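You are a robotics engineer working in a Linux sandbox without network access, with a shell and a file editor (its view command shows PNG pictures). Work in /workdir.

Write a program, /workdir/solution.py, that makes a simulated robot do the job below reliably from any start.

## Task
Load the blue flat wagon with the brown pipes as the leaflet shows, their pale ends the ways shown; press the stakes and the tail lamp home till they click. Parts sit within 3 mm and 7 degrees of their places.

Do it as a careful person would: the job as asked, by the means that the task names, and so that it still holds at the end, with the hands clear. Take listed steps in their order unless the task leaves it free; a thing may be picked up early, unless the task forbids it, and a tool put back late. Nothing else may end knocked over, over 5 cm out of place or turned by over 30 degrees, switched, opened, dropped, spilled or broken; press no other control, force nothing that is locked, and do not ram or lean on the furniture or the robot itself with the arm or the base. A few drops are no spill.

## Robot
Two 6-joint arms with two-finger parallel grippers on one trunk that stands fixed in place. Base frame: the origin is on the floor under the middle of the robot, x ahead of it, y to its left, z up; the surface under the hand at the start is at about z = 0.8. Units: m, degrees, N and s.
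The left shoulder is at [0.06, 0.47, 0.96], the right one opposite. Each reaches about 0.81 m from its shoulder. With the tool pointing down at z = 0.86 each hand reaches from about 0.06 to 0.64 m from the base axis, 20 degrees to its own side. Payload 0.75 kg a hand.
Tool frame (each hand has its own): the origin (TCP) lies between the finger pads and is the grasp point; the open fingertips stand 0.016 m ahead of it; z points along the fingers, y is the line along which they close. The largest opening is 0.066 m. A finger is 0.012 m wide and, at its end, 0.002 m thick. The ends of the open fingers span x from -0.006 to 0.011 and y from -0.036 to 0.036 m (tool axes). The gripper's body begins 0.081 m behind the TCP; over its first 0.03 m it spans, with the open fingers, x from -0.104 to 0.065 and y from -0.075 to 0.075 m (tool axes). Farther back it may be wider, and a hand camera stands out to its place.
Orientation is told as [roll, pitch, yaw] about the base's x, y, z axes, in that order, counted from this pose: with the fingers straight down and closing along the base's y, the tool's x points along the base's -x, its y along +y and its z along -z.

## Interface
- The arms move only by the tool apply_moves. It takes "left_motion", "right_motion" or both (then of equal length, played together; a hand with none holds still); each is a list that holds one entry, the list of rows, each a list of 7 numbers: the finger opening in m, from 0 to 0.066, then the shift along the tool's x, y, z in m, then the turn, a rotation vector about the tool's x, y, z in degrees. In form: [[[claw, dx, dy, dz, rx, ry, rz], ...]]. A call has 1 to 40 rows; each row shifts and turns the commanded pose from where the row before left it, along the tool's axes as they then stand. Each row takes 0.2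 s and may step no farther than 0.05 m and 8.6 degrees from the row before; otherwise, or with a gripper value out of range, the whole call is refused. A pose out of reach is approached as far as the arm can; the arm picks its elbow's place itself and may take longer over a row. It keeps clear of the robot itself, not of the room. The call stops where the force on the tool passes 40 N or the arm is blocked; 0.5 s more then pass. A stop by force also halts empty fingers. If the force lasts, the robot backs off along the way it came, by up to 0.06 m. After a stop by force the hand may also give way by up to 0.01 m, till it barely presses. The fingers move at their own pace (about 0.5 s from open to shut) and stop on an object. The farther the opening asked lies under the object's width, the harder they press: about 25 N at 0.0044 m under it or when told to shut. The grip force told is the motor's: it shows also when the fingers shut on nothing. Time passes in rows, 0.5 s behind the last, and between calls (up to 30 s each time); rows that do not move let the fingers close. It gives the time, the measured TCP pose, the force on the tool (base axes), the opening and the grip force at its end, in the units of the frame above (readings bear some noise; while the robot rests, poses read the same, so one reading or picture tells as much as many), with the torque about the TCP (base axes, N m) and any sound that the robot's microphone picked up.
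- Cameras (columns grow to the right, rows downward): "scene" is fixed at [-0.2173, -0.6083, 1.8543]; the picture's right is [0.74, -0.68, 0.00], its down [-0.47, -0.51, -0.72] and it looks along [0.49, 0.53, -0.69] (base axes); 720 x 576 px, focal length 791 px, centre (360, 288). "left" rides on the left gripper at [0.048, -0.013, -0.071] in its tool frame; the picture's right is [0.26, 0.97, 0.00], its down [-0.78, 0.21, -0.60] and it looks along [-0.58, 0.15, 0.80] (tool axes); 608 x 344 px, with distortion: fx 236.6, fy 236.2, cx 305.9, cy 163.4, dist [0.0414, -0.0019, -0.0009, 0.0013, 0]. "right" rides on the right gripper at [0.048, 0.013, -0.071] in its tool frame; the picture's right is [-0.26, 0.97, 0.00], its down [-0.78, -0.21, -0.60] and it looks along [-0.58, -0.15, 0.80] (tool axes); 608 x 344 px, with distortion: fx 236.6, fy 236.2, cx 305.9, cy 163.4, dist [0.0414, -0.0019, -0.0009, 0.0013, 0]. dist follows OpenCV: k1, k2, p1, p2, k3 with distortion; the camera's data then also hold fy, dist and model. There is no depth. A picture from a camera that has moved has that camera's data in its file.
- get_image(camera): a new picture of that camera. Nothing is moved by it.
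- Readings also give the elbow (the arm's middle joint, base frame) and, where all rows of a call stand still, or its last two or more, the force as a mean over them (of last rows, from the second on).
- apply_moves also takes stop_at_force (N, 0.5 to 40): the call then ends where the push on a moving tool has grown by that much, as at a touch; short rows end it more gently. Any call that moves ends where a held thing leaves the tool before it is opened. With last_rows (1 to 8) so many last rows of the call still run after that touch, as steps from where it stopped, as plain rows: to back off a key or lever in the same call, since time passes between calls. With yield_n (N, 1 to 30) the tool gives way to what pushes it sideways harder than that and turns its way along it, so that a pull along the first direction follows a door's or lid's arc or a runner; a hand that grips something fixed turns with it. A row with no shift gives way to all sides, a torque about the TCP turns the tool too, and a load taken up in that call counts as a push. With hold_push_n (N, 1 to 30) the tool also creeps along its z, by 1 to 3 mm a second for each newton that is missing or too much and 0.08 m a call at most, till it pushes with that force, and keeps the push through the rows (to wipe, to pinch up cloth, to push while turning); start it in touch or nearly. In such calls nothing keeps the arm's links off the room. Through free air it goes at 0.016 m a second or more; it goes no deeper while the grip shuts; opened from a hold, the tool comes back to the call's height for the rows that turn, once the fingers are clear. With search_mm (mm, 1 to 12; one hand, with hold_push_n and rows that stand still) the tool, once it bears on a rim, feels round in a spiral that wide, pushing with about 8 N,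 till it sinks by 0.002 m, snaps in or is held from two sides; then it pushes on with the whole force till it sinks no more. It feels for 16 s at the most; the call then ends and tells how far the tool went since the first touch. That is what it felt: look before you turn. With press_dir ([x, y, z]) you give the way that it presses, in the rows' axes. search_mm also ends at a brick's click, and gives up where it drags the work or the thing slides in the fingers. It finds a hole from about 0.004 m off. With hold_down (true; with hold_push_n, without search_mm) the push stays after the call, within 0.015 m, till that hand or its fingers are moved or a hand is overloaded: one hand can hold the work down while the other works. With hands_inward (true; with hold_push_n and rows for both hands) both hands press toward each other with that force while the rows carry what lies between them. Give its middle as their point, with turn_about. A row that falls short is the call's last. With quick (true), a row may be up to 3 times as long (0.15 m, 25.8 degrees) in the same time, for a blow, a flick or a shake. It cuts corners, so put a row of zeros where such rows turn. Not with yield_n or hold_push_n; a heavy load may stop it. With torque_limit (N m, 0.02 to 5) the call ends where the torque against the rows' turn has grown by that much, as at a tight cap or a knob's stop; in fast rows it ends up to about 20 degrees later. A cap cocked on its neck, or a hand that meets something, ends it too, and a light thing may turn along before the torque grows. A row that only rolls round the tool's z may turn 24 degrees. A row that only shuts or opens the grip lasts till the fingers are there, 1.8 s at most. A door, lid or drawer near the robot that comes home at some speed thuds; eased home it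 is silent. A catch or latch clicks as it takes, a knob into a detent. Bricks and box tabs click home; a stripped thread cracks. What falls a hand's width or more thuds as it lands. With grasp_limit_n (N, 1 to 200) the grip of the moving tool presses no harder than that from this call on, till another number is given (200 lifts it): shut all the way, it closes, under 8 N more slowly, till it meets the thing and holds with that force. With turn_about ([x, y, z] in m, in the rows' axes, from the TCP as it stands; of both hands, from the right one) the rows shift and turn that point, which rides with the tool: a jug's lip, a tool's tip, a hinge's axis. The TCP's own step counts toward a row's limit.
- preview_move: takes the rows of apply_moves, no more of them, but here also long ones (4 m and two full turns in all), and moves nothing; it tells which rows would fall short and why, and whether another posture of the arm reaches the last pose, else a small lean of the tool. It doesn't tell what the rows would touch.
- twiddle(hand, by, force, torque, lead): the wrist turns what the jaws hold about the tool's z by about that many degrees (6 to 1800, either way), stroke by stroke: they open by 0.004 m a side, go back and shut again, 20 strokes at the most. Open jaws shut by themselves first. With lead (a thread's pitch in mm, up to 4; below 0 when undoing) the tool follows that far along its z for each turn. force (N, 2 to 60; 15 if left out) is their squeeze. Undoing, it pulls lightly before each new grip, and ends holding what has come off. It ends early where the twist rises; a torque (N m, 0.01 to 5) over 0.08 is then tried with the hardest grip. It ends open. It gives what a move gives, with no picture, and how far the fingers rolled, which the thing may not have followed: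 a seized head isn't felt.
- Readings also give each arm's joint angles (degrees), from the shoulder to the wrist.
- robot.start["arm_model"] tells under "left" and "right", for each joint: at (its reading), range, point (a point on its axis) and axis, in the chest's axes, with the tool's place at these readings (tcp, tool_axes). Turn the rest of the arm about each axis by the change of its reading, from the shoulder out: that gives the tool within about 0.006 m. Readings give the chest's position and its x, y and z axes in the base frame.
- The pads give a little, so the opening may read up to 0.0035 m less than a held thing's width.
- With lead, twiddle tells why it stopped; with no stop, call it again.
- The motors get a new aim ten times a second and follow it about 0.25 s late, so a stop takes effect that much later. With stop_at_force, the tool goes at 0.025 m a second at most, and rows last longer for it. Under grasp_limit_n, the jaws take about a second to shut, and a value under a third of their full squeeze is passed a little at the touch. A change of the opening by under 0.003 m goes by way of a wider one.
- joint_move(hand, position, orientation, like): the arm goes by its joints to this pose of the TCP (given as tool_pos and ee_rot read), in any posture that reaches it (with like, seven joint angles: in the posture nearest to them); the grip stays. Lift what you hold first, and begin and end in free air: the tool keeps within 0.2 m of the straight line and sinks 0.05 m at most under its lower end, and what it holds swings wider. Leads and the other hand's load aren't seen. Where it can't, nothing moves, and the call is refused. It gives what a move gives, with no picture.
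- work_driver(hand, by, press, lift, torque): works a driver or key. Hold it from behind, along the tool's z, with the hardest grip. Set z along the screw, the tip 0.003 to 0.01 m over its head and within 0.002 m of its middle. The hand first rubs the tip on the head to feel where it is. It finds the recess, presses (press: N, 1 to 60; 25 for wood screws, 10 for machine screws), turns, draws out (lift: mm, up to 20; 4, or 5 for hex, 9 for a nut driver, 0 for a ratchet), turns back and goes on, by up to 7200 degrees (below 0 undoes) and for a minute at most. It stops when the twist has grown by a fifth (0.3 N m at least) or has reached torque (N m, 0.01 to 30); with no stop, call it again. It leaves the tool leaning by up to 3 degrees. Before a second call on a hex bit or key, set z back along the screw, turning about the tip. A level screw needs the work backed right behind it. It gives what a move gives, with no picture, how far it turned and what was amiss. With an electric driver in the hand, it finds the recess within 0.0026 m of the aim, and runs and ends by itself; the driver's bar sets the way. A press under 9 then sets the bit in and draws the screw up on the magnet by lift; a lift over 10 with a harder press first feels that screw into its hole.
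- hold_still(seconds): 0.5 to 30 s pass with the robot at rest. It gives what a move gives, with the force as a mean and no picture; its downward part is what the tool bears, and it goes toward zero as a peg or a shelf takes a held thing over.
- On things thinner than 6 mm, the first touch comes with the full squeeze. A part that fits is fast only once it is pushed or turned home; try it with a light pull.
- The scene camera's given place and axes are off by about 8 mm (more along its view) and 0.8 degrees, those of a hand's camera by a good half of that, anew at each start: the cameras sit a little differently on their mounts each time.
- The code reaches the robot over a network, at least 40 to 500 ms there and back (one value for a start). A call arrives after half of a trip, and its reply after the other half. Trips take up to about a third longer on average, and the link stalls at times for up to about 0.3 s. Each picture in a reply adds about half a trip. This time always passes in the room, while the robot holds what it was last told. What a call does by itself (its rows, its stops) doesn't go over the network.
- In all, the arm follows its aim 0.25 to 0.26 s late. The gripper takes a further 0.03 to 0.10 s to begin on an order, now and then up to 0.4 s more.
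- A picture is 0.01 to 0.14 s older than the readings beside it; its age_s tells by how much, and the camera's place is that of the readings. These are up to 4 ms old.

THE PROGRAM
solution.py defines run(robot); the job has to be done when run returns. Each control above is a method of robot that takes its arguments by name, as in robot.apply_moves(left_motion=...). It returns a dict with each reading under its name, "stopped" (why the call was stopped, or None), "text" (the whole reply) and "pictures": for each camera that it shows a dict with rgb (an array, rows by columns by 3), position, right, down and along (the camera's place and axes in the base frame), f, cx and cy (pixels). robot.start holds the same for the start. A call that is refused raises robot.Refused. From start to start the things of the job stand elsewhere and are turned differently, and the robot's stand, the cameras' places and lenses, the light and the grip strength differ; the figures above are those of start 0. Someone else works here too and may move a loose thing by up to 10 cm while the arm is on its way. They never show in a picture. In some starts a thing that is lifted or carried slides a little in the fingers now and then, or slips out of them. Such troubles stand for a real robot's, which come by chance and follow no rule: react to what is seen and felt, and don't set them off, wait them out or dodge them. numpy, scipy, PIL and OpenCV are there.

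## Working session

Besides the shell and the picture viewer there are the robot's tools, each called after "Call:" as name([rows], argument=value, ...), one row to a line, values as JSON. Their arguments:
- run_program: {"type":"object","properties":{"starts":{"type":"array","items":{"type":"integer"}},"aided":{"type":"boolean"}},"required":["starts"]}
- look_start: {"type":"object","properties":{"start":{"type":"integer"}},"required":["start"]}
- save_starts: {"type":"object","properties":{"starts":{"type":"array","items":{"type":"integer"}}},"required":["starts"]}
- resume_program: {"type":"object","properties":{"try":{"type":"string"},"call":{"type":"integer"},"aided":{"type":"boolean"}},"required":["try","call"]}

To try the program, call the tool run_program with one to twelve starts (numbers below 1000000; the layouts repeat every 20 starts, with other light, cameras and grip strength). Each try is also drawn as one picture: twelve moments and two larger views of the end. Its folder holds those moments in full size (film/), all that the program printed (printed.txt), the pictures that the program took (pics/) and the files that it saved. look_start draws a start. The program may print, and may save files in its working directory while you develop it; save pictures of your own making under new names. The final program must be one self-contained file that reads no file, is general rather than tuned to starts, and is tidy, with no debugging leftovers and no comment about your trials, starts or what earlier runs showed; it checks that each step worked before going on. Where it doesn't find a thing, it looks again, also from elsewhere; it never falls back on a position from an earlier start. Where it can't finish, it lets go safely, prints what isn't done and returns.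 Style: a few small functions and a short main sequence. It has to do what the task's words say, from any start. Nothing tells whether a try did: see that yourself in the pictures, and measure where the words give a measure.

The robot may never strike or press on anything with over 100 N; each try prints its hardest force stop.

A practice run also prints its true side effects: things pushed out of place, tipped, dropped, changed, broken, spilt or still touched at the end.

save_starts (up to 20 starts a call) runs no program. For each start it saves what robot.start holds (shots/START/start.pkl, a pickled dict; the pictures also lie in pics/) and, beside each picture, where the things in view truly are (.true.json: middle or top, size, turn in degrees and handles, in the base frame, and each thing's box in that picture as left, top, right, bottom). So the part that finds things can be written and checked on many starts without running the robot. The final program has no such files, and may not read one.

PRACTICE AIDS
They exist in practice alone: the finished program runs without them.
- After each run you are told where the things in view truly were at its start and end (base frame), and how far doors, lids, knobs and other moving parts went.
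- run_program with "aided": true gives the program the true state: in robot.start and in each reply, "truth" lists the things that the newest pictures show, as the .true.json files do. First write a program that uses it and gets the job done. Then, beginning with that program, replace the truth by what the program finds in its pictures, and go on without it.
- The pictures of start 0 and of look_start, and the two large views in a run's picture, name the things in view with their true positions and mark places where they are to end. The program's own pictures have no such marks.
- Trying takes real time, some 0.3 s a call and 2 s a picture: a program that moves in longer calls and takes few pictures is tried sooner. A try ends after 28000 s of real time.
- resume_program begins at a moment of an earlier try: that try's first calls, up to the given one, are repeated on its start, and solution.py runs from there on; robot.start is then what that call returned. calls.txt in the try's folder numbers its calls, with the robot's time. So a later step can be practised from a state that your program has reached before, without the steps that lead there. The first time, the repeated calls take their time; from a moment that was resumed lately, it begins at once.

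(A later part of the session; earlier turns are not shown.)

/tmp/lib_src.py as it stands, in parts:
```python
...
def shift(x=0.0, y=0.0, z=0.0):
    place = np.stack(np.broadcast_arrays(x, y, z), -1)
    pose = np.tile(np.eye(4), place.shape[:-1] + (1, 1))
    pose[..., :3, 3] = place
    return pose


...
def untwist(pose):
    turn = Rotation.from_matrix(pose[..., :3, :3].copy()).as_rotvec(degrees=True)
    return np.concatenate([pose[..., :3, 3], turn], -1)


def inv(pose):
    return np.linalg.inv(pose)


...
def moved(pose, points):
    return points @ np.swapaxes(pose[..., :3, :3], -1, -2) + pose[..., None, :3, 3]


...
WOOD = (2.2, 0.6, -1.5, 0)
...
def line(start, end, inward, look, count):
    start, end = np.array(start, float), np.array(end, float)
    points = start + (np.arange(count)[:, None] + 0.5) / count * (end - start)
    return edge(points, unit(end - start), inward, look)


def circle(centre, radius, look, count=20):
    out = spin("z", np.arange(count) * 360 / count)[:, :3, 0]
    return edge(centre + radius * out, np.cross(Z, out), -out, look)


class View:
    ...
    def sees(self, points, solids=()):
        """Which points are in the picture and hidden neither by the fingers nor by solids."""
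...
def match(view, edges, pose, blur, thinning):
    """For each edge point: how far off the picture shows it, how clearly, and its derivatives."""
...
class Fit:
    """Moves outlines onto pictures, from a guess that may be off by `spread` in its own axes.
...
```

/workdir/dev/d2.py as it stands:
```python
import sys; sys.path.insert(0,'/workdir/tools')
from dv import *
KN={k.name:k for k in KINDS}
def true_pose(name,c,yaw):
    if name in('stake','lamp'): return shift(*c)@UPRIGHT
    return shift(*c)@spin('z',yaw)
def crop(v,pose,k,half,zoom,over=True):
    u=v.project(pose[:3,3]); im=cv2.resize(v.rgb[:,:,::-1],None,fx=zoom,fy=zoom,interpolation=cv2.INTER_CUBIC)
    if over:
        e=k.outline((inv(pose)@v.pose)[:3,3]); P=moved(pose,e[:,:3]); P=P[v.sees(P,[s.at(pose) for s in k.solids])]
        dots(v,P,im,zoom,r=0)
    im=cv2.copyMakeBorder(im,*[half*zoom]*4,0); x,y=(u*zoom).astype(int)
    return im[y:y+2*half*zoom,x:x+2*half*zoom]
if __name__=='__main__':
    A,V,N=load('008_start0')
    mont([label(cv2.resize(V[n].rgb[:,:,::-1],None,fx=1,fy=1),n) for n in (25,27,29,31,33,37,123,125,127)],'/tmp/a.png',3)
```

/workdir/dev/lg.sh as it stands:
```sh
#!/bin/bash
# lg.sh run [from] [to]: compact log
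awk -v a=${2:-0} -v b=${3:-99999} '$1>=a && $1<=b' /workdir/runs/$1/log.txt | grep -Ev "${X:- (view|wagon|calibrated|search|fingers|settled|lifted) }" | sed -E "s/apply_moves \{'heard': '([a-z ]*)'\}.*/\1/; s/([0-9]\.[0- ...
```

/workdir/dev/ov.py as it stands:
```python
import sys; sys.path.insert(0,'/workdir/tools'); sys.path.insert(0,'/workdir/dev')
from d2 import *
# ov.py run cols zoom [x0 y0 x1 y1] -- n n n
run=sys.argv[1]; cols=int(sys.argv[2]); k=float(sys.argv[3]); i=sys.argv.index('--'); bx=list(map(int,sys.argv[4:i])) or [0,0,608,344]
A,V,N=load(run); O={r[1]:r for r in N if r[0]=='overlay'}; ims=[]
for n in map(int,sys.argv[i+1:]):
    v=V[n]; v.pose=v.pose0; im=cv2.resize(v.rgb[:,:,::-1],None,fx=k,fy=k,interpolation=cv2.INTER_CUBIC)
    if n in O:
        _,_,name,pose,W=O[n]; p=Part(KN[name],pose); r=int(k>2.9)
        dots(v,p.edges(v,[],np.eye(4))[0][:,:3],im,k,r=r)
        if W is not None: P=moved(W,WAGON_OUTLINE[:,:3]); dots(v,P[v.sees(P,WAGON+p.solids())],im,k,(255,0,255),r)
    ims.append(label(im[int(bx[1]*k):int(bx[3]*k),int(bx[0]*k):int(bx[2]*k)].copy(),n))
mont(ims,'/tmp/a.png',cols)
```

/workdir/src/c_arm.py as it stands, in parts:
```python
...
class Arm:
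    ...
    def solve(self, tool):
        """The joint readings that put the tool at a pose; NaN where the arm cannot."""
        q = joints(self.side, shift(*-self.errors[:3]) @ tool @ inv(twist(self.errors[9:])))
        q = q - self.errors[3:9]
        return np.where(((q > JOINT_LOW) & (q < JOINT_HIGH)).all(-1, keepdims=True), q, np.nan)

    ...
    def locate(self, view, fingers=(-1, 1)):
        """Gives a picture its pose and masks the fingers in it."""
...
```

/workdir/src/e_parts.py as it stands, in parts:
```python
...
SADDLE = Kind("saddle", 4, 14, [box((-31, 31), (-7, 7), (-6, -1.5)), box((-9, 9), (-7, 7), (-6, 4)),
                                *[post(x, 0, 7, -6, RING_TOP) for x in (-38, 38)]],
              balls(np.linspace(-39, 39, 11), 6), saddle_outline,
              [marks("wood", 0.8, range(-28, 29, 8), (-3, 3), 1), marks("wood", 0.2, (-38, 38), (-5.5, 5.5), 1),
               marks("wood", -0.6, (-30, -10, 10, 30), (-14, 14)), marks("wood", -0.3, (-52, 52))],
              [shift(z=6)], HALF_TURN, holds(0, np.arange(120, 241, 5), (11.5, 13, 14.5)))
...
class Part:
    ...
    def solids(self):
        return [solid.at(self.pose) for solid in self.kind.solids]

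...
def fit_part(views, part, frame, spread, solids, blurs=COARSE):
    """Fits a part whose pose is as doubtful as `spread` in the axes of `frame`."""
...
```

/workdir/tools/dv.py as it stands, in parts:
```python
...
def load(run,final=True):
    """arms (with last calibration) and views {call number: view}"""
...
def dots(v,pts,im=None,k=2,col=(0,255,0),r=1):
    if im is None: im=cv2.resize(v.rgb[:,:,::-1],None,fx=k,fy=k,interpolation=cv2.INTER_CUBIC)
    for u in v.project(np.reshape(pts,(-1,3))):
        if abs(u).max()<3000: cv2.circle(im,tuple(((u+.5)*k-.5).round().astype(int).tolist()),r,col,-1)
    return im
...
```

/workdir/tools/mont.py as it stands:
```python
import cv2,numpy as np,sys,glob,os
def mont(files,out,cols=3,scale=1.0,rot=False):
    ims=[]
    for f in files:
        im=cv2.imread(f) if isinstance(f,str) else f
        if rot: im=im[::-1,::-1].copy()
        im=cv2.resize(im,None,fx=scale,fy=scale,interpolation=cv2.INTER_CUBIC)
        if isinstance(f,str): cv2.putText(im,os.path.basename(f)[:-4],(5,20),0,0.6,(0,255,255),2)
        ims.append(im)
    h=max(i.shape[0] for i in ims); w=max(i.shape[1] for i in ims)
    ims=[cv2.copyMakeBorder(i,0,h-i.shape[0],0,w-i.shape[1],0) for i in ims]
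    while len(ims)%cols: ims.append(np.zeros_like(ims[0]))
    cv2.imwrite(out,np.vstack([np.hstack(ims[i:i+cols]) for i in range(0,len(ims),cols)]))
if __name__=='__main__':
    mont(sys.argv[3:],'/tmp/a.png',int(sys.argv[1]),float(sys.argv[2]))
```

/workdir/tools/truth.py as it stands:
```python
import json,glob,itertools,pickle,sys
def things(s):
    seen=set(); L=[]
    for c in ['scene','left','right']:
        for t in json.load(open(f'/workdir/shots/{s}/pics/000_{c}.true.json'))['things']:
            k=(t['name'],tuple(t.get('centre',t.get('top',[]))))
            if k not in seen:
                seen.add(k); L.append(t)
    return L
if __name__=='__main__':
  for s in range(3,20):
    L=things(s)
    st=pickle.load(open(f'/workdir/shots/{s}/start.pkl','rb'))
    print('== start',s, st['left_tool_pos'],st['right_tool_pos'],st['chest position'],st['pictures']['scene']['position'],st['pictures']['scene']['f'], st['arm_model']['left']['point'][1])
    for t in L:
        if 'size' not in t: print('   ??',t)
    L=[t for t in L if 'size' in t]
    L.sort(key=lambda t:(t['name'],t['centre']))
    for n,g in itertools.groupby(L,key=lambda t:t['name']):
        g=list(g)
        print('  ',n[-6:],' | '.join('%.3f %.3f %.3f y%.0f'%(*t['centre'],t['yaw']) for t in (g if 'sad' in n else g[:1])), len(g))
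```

```bash
cd /workdir; dev/lg.sh 012_start3 57 | grep -E 'jm' | sed -n '3,14p' | tr '\n' ' '; echo; dev/lg.sh 012_start3 57 | grep -Ev 'found|jm|gripped' | sed 's/\[[-0-9. ]*\]$//' | tr '\n' ';' | sed 's/;[0-9]* PLAN/\nPLAN/g; s/ \[0 0\]//g; s/ ;/;/g; s/inhand/ih/g; s/local/lo/g; s/down/d/g'
```

```text
60 jm [-.31 -.14 1.23 -.27 -.33 -.04] 61 jm [-.25 .15 .93 -.07 .03 -.19] 62 jm [-.5 -.01 1 -.01 -.24 -.17] 63 jm [-.35 .08 .89 -.19 -.07 -.36] 64 jm [-.33 -.06 1.14 -.23 -.31 -.09] 65 jm [.02 .55 .55 .01 .25 .24] 66 jm [.28 .85 .2 .16 .37 .25] 67 jm [.26 .65 .22 .28 0 -.02] 68 jm [.4 .96 -.05 .19 .22 .14] 69 jm [.16 .72 .09 .38 .17 .17] 70 jm [.46 .7 .19 .19 .07 .18] 71 jm [.2 .71 .15 .36 .15 .2] 
71 PLAN stake left .68 True;73 before stake 66 90 [1.5 -.63 -.61] .72 1;81 ih [.62 -.52 1.1 .15 1.75 -.07] .63 .75 -.16;81 lo [.08 .29 -.07 -.07 -.04 .05] 97.62 .64;82 d 16 [.74 -.56 15.03];83 ih [.72 -.53 1.23 .03 1.56 -.02] .64 .75 -.19;83 lo [.08 .09 .06 -.07 -.09 .05] 91.93 .63;84 d 13 [-.59 -.57 13.05];85 d 5 [.8 -.98 7.32];86 d 3 [1 -.67 4.02];87 d -1 [.95 -.24 .33];88 reply snap;88 d -4 [.94 -.01 -1.77];89 ih [.08 -.41 1.32 -.05 .63 .01] .6 .52 -0;89 lo [.33 .75 0 -.04 -.03 -.08] 97.75 .59
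PLAN stake left .12 True;96 before stake 66 90 [.57 -.57 -.01] .65 1;103 ih [1.05 .43 -.79 .08 -.36 -.01] .62 .72 .27;103 lo [-.06 .75 -.06 -.06 -.1 -.04] 152.13 .54;104 d 16 [1.02 .62 17.13];105 ih [.91 .45 -.73 .09 -.29 -.01] .64 .72 .3;105 lo [.03 .73 .16 -.07 -.11 -.04] 146.36 .51;106 d 13 [-.35 1.4 11.75];107 d 5 [.31 -.16 6.12];108 d 3 [.25 -.7 4.17];109 d -1 [.22 -1.04 1.12];110 reply snap;110 d -4 [.41 -.94 .05];111 ih [.51 .07 -.7 .39 -1.55 -.05] .62 .52 -.54;111 lo [.27 -.39 .63 -.08 .11 -.06] 136.2 .44
PLAN stake left .1 True;118 before stake 66 90 [.89 -.11 -0] .64 1;125 ih [.21 -.05 .55 -.1 .4 .01] .68 .72 .46;125 lo [.61 -.06 .39 .11 -.05 -.3] 186.57 .65;126 d 16 [.53 -.43 17.26];127 ih [.32 -.08 .43 -.14 .33 .02] .67 .72 .44;127 lo [.45 -.04 .22 .09 -.07 -.31] 180.96 .65;128 d 13 [.71 -.87 15.23];129 d 5 [.35 -.12 4.52];130 d 3 [.53 -.43 2.12];131 reply snap;131 d -1 [.32 -.25 -.38];132 ih [-.07 -.01 .44 -.24 -.52 .03] .66 .52 .44;132 lo [.57 -.1 .04 .24 -.02 -.23] 144.82 .6
PLAN stake left .05 True;139 before stake 66 90 [.25 -.64 .01] .6 1;146 ih [-.34 -.15 -.29 -.16 -.41 0] .69 .68 .36;146 lo [.38 -.25 -.05 .08 -.06 -.38] 131.34 .51;147 d 16 [.36 .1 15.11];148 ih [.09 -.47 .05 .42 .71 -0] .66 .69 .06;148 lo [.49 -.32 .07 .08 -.02 -.41] 128.43 .48;149 d 13 [-.28 .42 11.48];150 d 5 [-.52 -.14 4.36];151 d 3 [-.31 -.14 2.36];152 reply snap;152 d -1 [-.52 .14 -.84];153 ih [-.73 -.31 -.48 .07 -1.44 -0] .68 .48 -.22;153 lo [.51 -.24 .09 .12 .02 -.39] 111.88 .39
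PLAN pipe left 5.13 True;160 before pipe 66 90 [1.18 .44 -.03] .7 .56;167 ih [.01 .22 -1.13 -.1 1.03 -.26] .57 .42 -.45;167 lo [.66 .83 .61 .15 -.05 -.08] 132.66 .65;169 d 3 [-.93 .18 2.12];170 d -1 [-.3 -1.05 .7];171 d -4 [-.1 -1.21 .23];172 ih [.48 .33 -.86 -.08 1.75 -.21] .62 .42 -.44;172 lo [.72 .06 .27 0 -.04 -.35] 68.21 .46
PLAN pipe left 2.92 True;179 before pipe 66 90 [.76 1.25 -.34] .69 1;188 ih [.17 -.36 .71 -.13 -.21 -.77] .5 .95 -.63;188 lo [.51 -.23 .03 .05 -.06 -.25] 169 .58;189 d 3 [-.54 -.1 .61];190 d -1 [.56 -.33 -.47];191 d -4 [.77 -.72 -1.01];192 d -7 [1.09 -1.18 -1.76];193 ih [.09 -.4 -.2 -.08 -4.8 -.45] .46 .75 -.47;193 lo [.45 -.05 .36 .07 .08 -.31] 91.91 .51
PLAN saddle left 2.81 True;200 before saddle 66 90 [-.21 -.4 .06] .73 .83;211 ih [-.84 -.83 -.83 .18 .16 -.17] .52 .72 -.2;211 lo [.31 -.15 .3 .19 .03 -.17] 159.82 .6;212 d 58.5 [.45 .31 58.09];213 ih [-.6 -.93 -1.26 .18 .3 -.21] .53 .72 -.3;213 lo [.04 -.31 .39 .14 .08 -.2] 166.96 .6;214 d 55.5 [-.16 .2 54.79];215 d 47.5 [-.26 .38 46.09];216 d 3 [-.19 -.61 3.8];217 d -1 [.23 -.79 3.53];218 ih [-.83 -.65 .6 -.05 .29 .01] .39 .5 -.72;218 lo [.56 -.3 -.2 .21 .1 -.21] 154.42 .58
PLAN saddle left 2.29 True;225 before saddle 66 90 [.64 -.31 .14] .73 .78;234 ih [1.19 -1.16 -.12 .3 -2.86 .31] .52 .67 -.2;234 lo [.38 -.26 .1 .08 -.03 -.18] 123.58 .53;235 d 58.5 [-.5 1.1 55.33];236 ih [-.56 -.95 .04 .19 -.41 .19] .52 .71 -.4;236 lo [.2 .56 .05 .07 .05 -.25] 132.1 .55;237 d 55.5 [.88 .71 54.84];238 d 47.5 [.53 .12 49.66];239 d 3 [.3 -.71 2.81];240 d -1 [.55 -1.2 2.83];241 d -4 [.75 -1.31 2.63];242 ih [-.18 -.83 1.51 .11 -.84 -.15] .37 .51 -.14;242 lo [.43 -.13 -.13 .11 -.05 -.32] 124.36 .49
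PLAN pipe right 4.75 True;250 before pipe 66 90 [-.26 .39 -.02] .73 .39;258 ih [-.15 .51 1.07 -.08 -.04 .28] .63 .33 .09;258 lo [.93 -.74 -.09 -.07 -.14 -.34] 88.66 .54;259 d 3 [.84 -1.15 2.12];260 d -1 [.03 .06 .09];261 d -4 [-.1 .17 .2];262 ih [.21 .44 .95 -.16 1.45 .5] .59 .34 -.02;262 lo [.56 .44 -.41 .02 .21 -.29] 102.02 .53
PLAN pipe right 3.95 True;269 before pipe 66 90 [.14 .55 -.09] .7 .7;281 ih [-.46 .3 -.51 -.19 .9 -.48] .42 .52 .1;281 lo [.53 .55 .28 .04 -.01 -.33] 65.29 .51;282 d 3 [1.16 .4 1.73];283 d -1 [.99 .48 1.82];284 d -4 [.32 1.47 1.15];285 ih [.07 .26 .39 -.09 .21 -.21] .44 .41 .19;285 lo [.82 1.09 -.51 .04 .12 -.28] 103.14 .64
PLAN saddle left 2.99 True;293 before saddle 66 90 [.52 -.3 .13] .73 .83;305 ih [-.63 -1.17 .64 .3 -1.29 .12] .39 .73 .1;305 lo [.31 .73 -.05 .44 .03 .15] 80.26 .66;306 d 31.5 [-.13 .35 30.75];307 ih [-.96 -1.05 1.76 .27 -2.05 0] .43 .74 .29;307 lo [.42 .95 -.09 .42 -.04 .04] 90.95 .64;308 d 28.5 [.73 .72 29.32];309 d 20.5 [1.16 .46 24.45];310 ih [-.71 -1.22 .65 .2 -1.35 .03] .42 .73 .16;310 lo [.32 .09 .41 .16 .14 -.13] 86.21 .62;311 d 31.5 [1.16 .61 32.35];312 ih [-.78 -1.04 1.69 .28 -2.32 .01] .42 .74 .33;312 lo [.31 .21 .32 .16 .07 -.13] 87.62 .63;313 d 28.5 [.45 .53 28.29];314 d 20.5 [.99 .02 24.12];315 ih [-.31 -1.27 -.57 .23 -.84 .22] .43 .74 .03;315 lo [.25 -.1 .32 .09 .16 -.15] 86.19 .59;316 d 31.5 [1.16 .35 31.19];317 ih [-.6 -1.23 .59 .27 -1.73 .09] .42 .74 .1;317 lo [.18 -.13 .13 .22 .07 -.07] 78.42 .63;318 d 28.5 [.08 .47 27.68];319 d 20.5 [.47 .42 18.47];320 d 3 [.48 1.61 2.27];321 d -1 [.73 .38 1.11];322 d -4 [.95 .22 1.03];323 ih [-.3 -1.32 .87 .26 -3.13 -.37] .42 .52 -.36;323 lo [.57 -.37 -.21 .06 .21 -.11] 105.31 .54;
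```

```bash
cd /workdir && python dev/ov.py 012_start3 3 3 200 0 410 344 -- 213 236 310 && cp /tmp/a.png /tmp/b.png && python dev/ov.py 012_start3 3 1 -- 200 218 242 262 285 323 && python -c "
import cv2,numpy as np
a,b=cv2.imread('/tmp/a.png'),cv2.imread('/tmp/b.png'); cv2.imwrite('/tmp/a.png',np.vstack([b,cv2.resize(a,(b.shape[1],a.shape[0]))]))"
```

```text
(no output)
```

View /tmp/a.png

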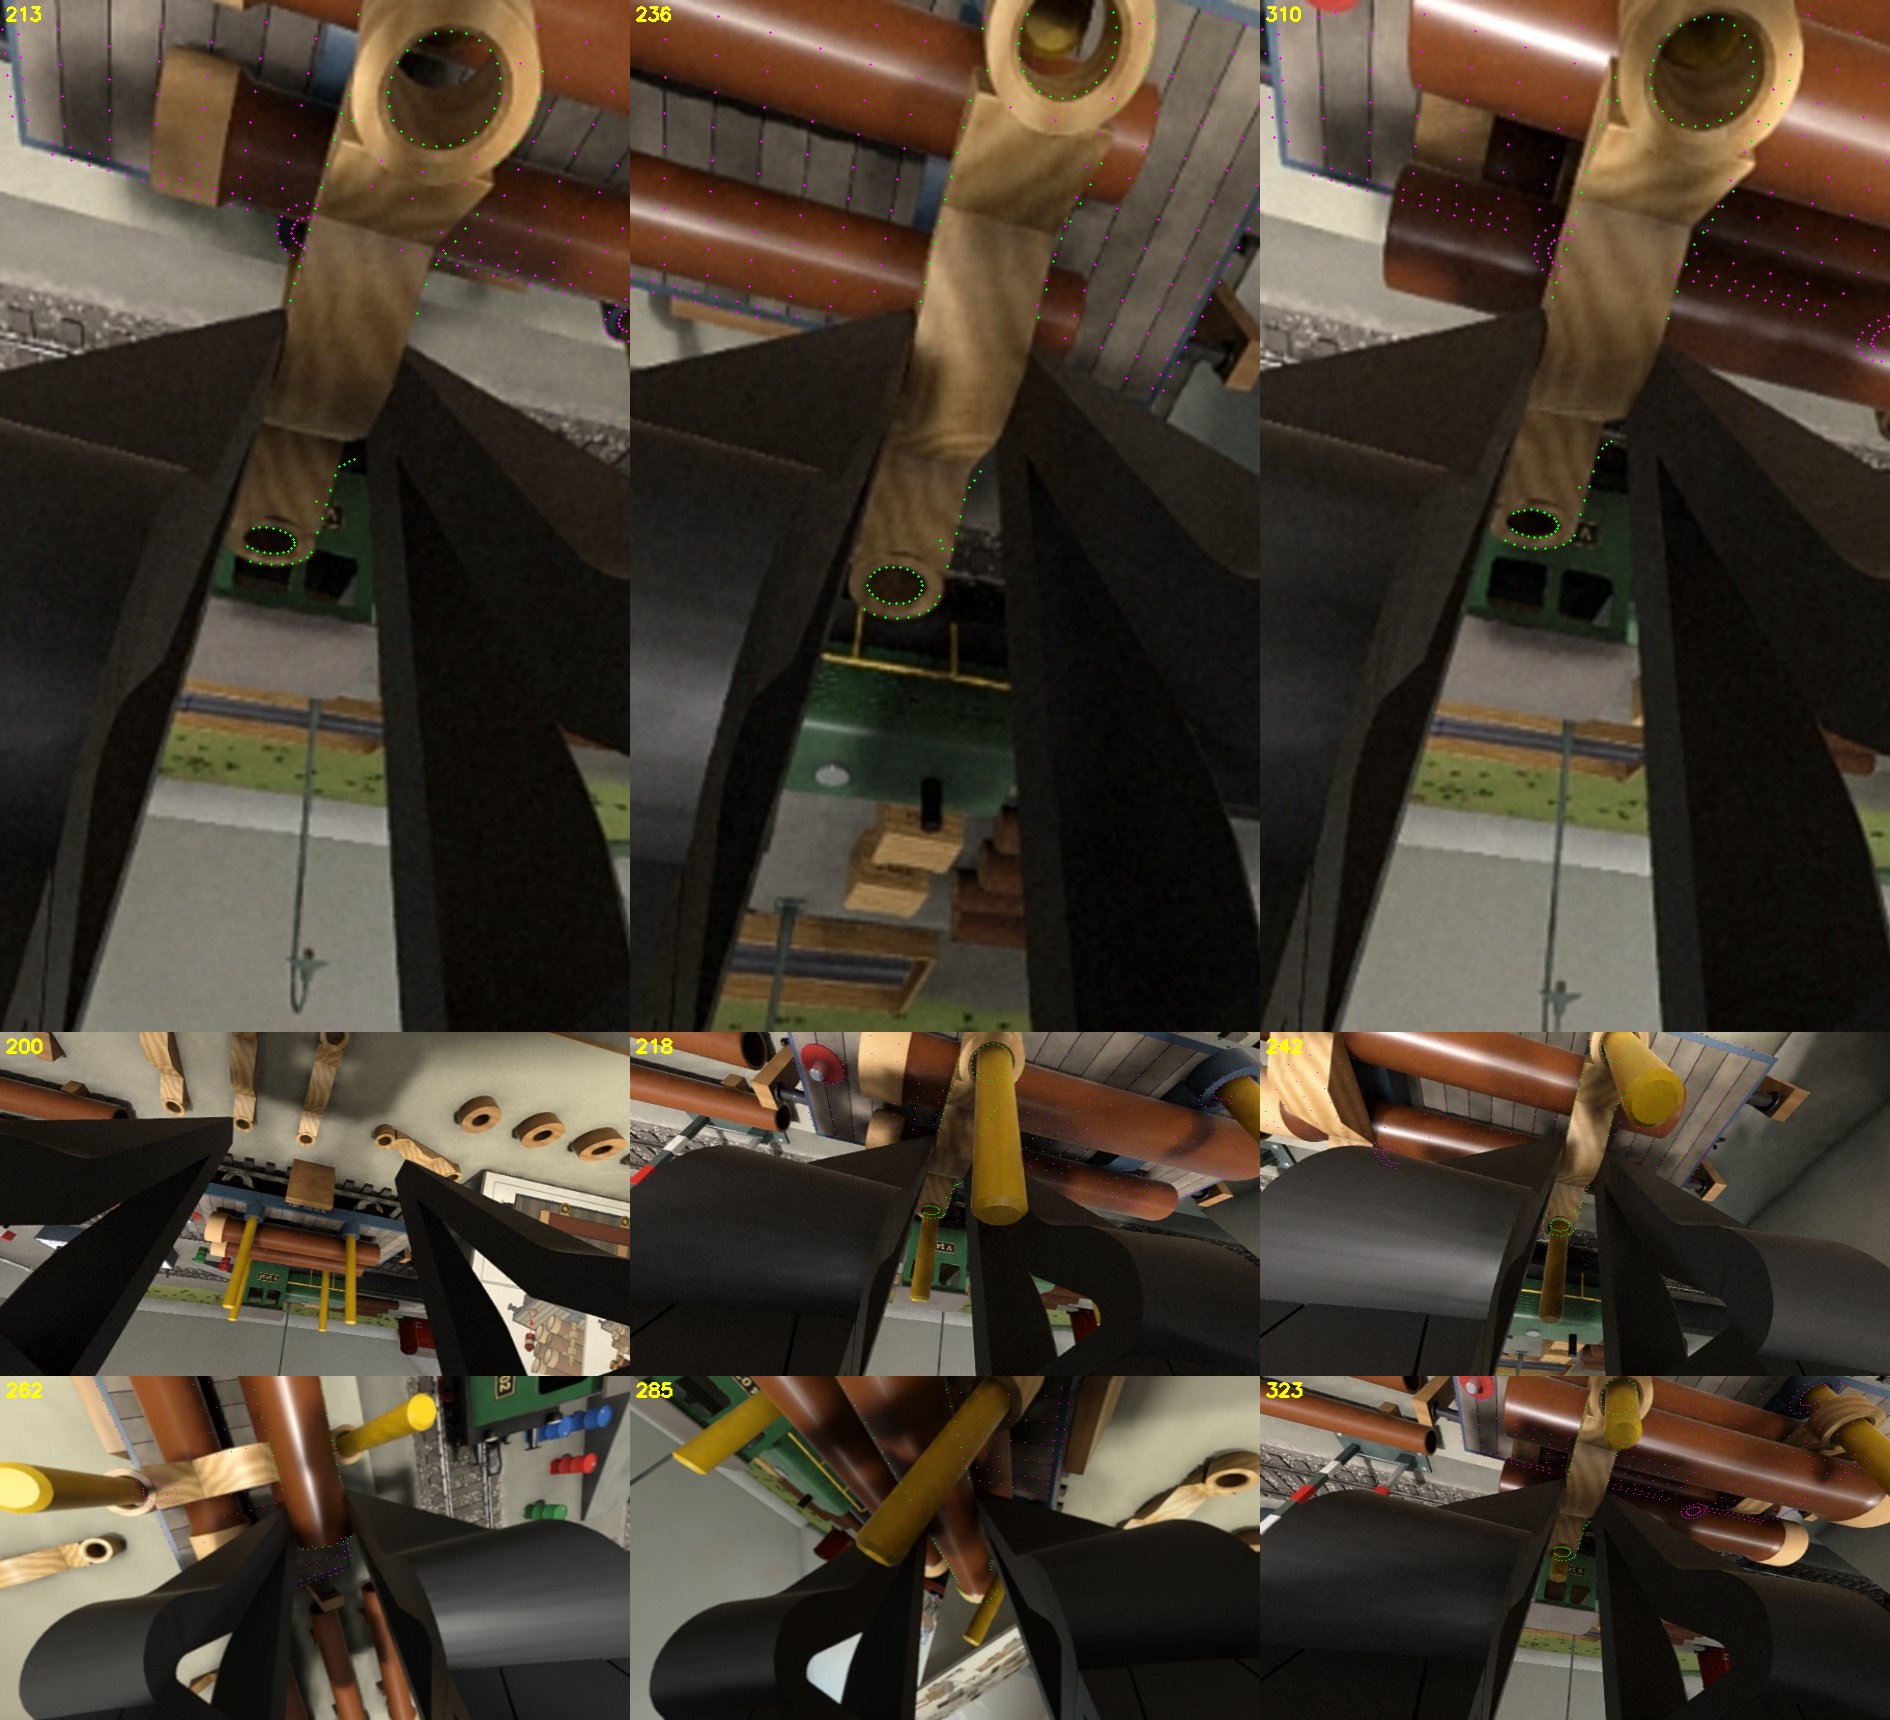

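```bash
cd /workdir && cat > dev/d5.py <<'E'
import sys; sys.path.insert(0,'/workdir/tools')
import dv
from dv import *
A,V,N=load('012_start3'); O={r[1]:r for r in N if r[0]=='overlay'}; C=[]
for n in (211,213,234,236,305,307,312,317):
    v=V[n]; A['left'].locate(v,[-1]); C.append((v,O[n][3]))
for n,c,yaw in((200,(-128,-15,6),0),(225,(-128,-63,6),0),(293,(-128,-111,6),0)):
    f=fit_part([V[n]],Part(SADDLE,shift(*c)),shift(*c),(3,3,.3,.3,.3,2),[]); print(f.share,f.pose[:3,3]); C.append((V[n],f.pose))
def outline(p,eye):
    side,rt,R,r,hx,gz,sz,sx=p; top=[(0,6),(hx,6),(19,gz),(sx,sz)]; edges=[]
    for end,s in itertools.product((-1,1),repeat=2):
        profile=top if s*eye[1]<6.5 else [(0,-6),(31,-6)]
        edges+=[line((end*x0,side*s,z0),(end*x1,side*s,z1),-s*Y,WOOD,n) for (x0,z0),(x1,z1),n in zip(profile,profile[1:],(3,8,7) if len(profile)>2 else (13,))]
    for x in(-1,1):
        rim=circle((x*38,0,rt),R,WOOD,24); ref=circle((x*38,0,3),7,WOOD,24); rim[((eye-ref[:,:3])*ref[:,6:9]).sum(1)<0,2]=-6
        edges+=[rim[abs(ref[:,0])>34],circle((x*38,0,rt),r,np.negative(WOOD),24)]
        edges+=[line((x*19,-5,gz),(x*19,5,gz),X,(0,0,0,0),5)]
    return np.vstack(edges)
p=np.array([6.2,3,7.3,4.5,5,-1.9,4.5,31.]); P=[c[1] for c in C]; sp=np.array((1,1,.5,.3,1,.5))
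for it in range(10):
    H=np.diag([.1]*4+[3,30,.3,30.]); g=np.zeros(8); sh=[]
    for i,(v,pose) in enumerate(C):
        eye=(inv(P[i])@v.pose)[:3,3]; e=outline(p,eye); ok=v.sees(moved(P[i],e[:,:3]),Part(SADDLE,P[i]).solids()); e=e[ok]
        f=Fit([(v,e)],pose,sp,(2,1.5,1),P[i]); P[i]=f.pose
        err,w,J=match(v,e,f.pose,1.5,0); sh.append(w.mean()); J=J[:,:6]
        D=np.stack([((outline(p+.01*d,eye)[ok]-e)[:,:3]*100*J[:,:3]).sum(1) for d in np.eye(8)],1)
        W=w[:,None]; Hp=J.T@(J*W)+np.diag(1/sp**2); B=D.T@(J*W)
        H+=D.T@(D*W)-B@np.linalg.solve(Hp,B.T); g+=D.T@(w*err)-B@np.linalg.solve(Hp,J.T@(w*err))
    p+=np.linalg.solve(H,g)
    if it%3==0: print(p,np.mean(sh),np.mean([untwist(inv(c[1])@q) for c,q in zip(C,P)],0))
ims=[]
for i in(1,3,7):
    v=C[i][0]; e=outline(p,(inv(P[i])@v.pose)[:3,3]); ims.append(dots(v,moved(P[i],e[:,:3]),k=4)[:850,1000:1600])
mont(ims,'/tmp/a.png',3)
E
python dev/d5.py
```

```text
0.7195069280753302 [-126.39  -15.35    6.33]
0.5507667503382275 [-126.82  -62.51    6.44]
0.009402964035697795 [-127.98 -114.19    6.01]
[ 6.41  3.68  7.58  4.54  4.97 -1.99  4.23 31.  ] 0.5098113697337184 [-0.4  -0.01  0.14 -0.06  0.09 -0.06]
[ 6.84  5.43  7.54  4.5   3.87 -2.49  5.28 31.  ] 0.544033333515446 [-1.07 -0.29 -0.52 -0.1   0.98 -0.02]
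[ 6.92  5.6   7.54  4.5   4.35 -3.12  5.54 30.99] 0.5493545565911873 [-1.26 -0.29 -0.71 -0.04  1.21  0.03]
[ 6.93  5.53  7.55  4.5   4.4  -3.33  5.52 30.99] 0.5640194247986478 [-1.24 -0.29 -0.7  -0.03  1.18  0.02]
```

View /tmp/a.png

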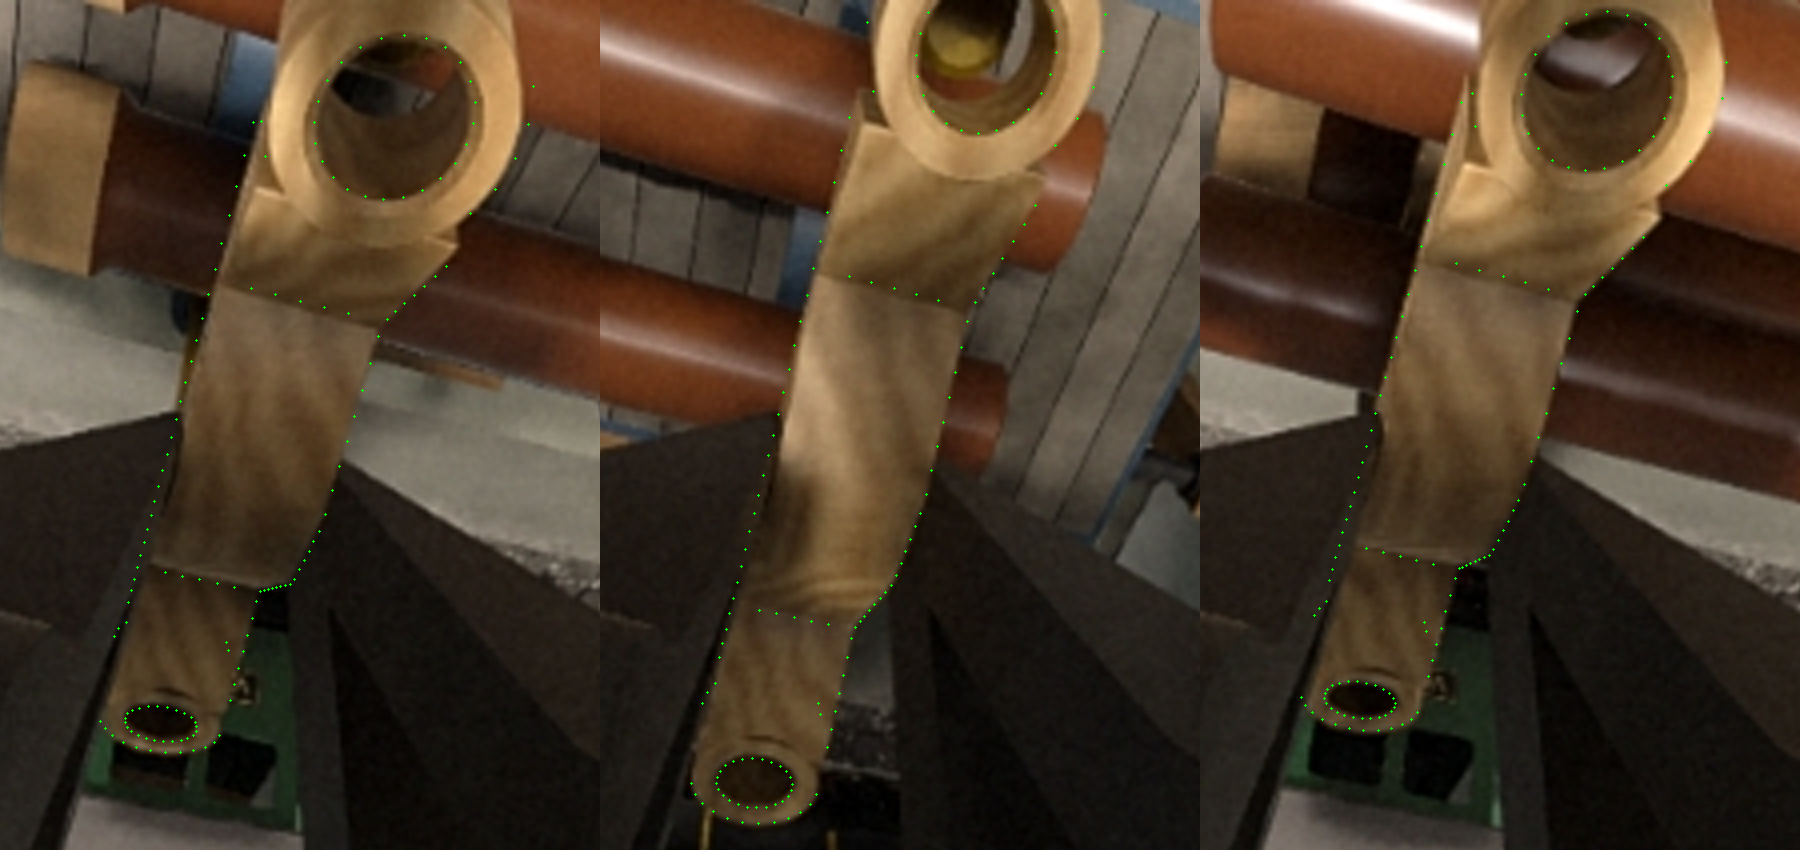

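```bash
cd /workdir; ls; ls src dev tools runs; wc -l src/*.py e6.py; cat build.sh
```

```text
__pycache__
build.sh
dev
pics
runs
shots
solution.py
src
start0
tools
dev:
a1.py
a2.py
a3.py
a4.py
a5.py
a6.py
a7.py
base.py
d1.py
d2.py
d3.py
d4.py
d5.py
d6.py
d7.py
d8.py
e1.py
e2.py
e3.py
f1.py
f2.py
kin.py
l1.py
l2.py
lg.sh
lib.py
ov.py
p1.py
plot.py
poses.pkl
poses0.pkl
poses1.pkl
trk0.py
vis0.py

runs:
002_start2
003_start3
004_start19
004_start3
005_start3
006_start3
007_start0
007_start11
007_start13
007_start8
008_start0
008_start11
008_start13
008_start5
008_start8
009_start13
010_start3
011_start3
011_start4
012_start3
012_start4

src:
a_geometry.py
b_vision.py
c_arm.py
d_scene.py
e4.py
e5.py
e6.py
e_parts.py
f_motion.py
g_plan.py
h_handle.py
x_dev.py

tools:
dv.py
leaf.py
mont.py
sim.py
truth.py
  115 src/a_geometry.py
  168 src/b_vision.py
  241 src/c_arm.py
   80 src/d_scene.py
   35 src/e4.py
   14 src/e5.py
   54 src/e6.py
  191 src/e_parts.py
  146 src/f_motion.py
  110 src/g_plan.py
   72 src/h_handle.py
   32 src/x_dev.py
 1258 total
#!/bin/bash
# build.sh [experiment]: dev build; build.sh final: strips DBG lines
cd /workdir/src
if [ "$1" = final ]; then cat [a-w]_*.py | grep -v '# DBG$' > ../solution.py; else cat [a-w]_*.py x_dev.py $1 > ../solution.py; fi
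python -m py_compile ../solution.py && wc -l ../solution.pywc: e6.py: No such file or directory
```

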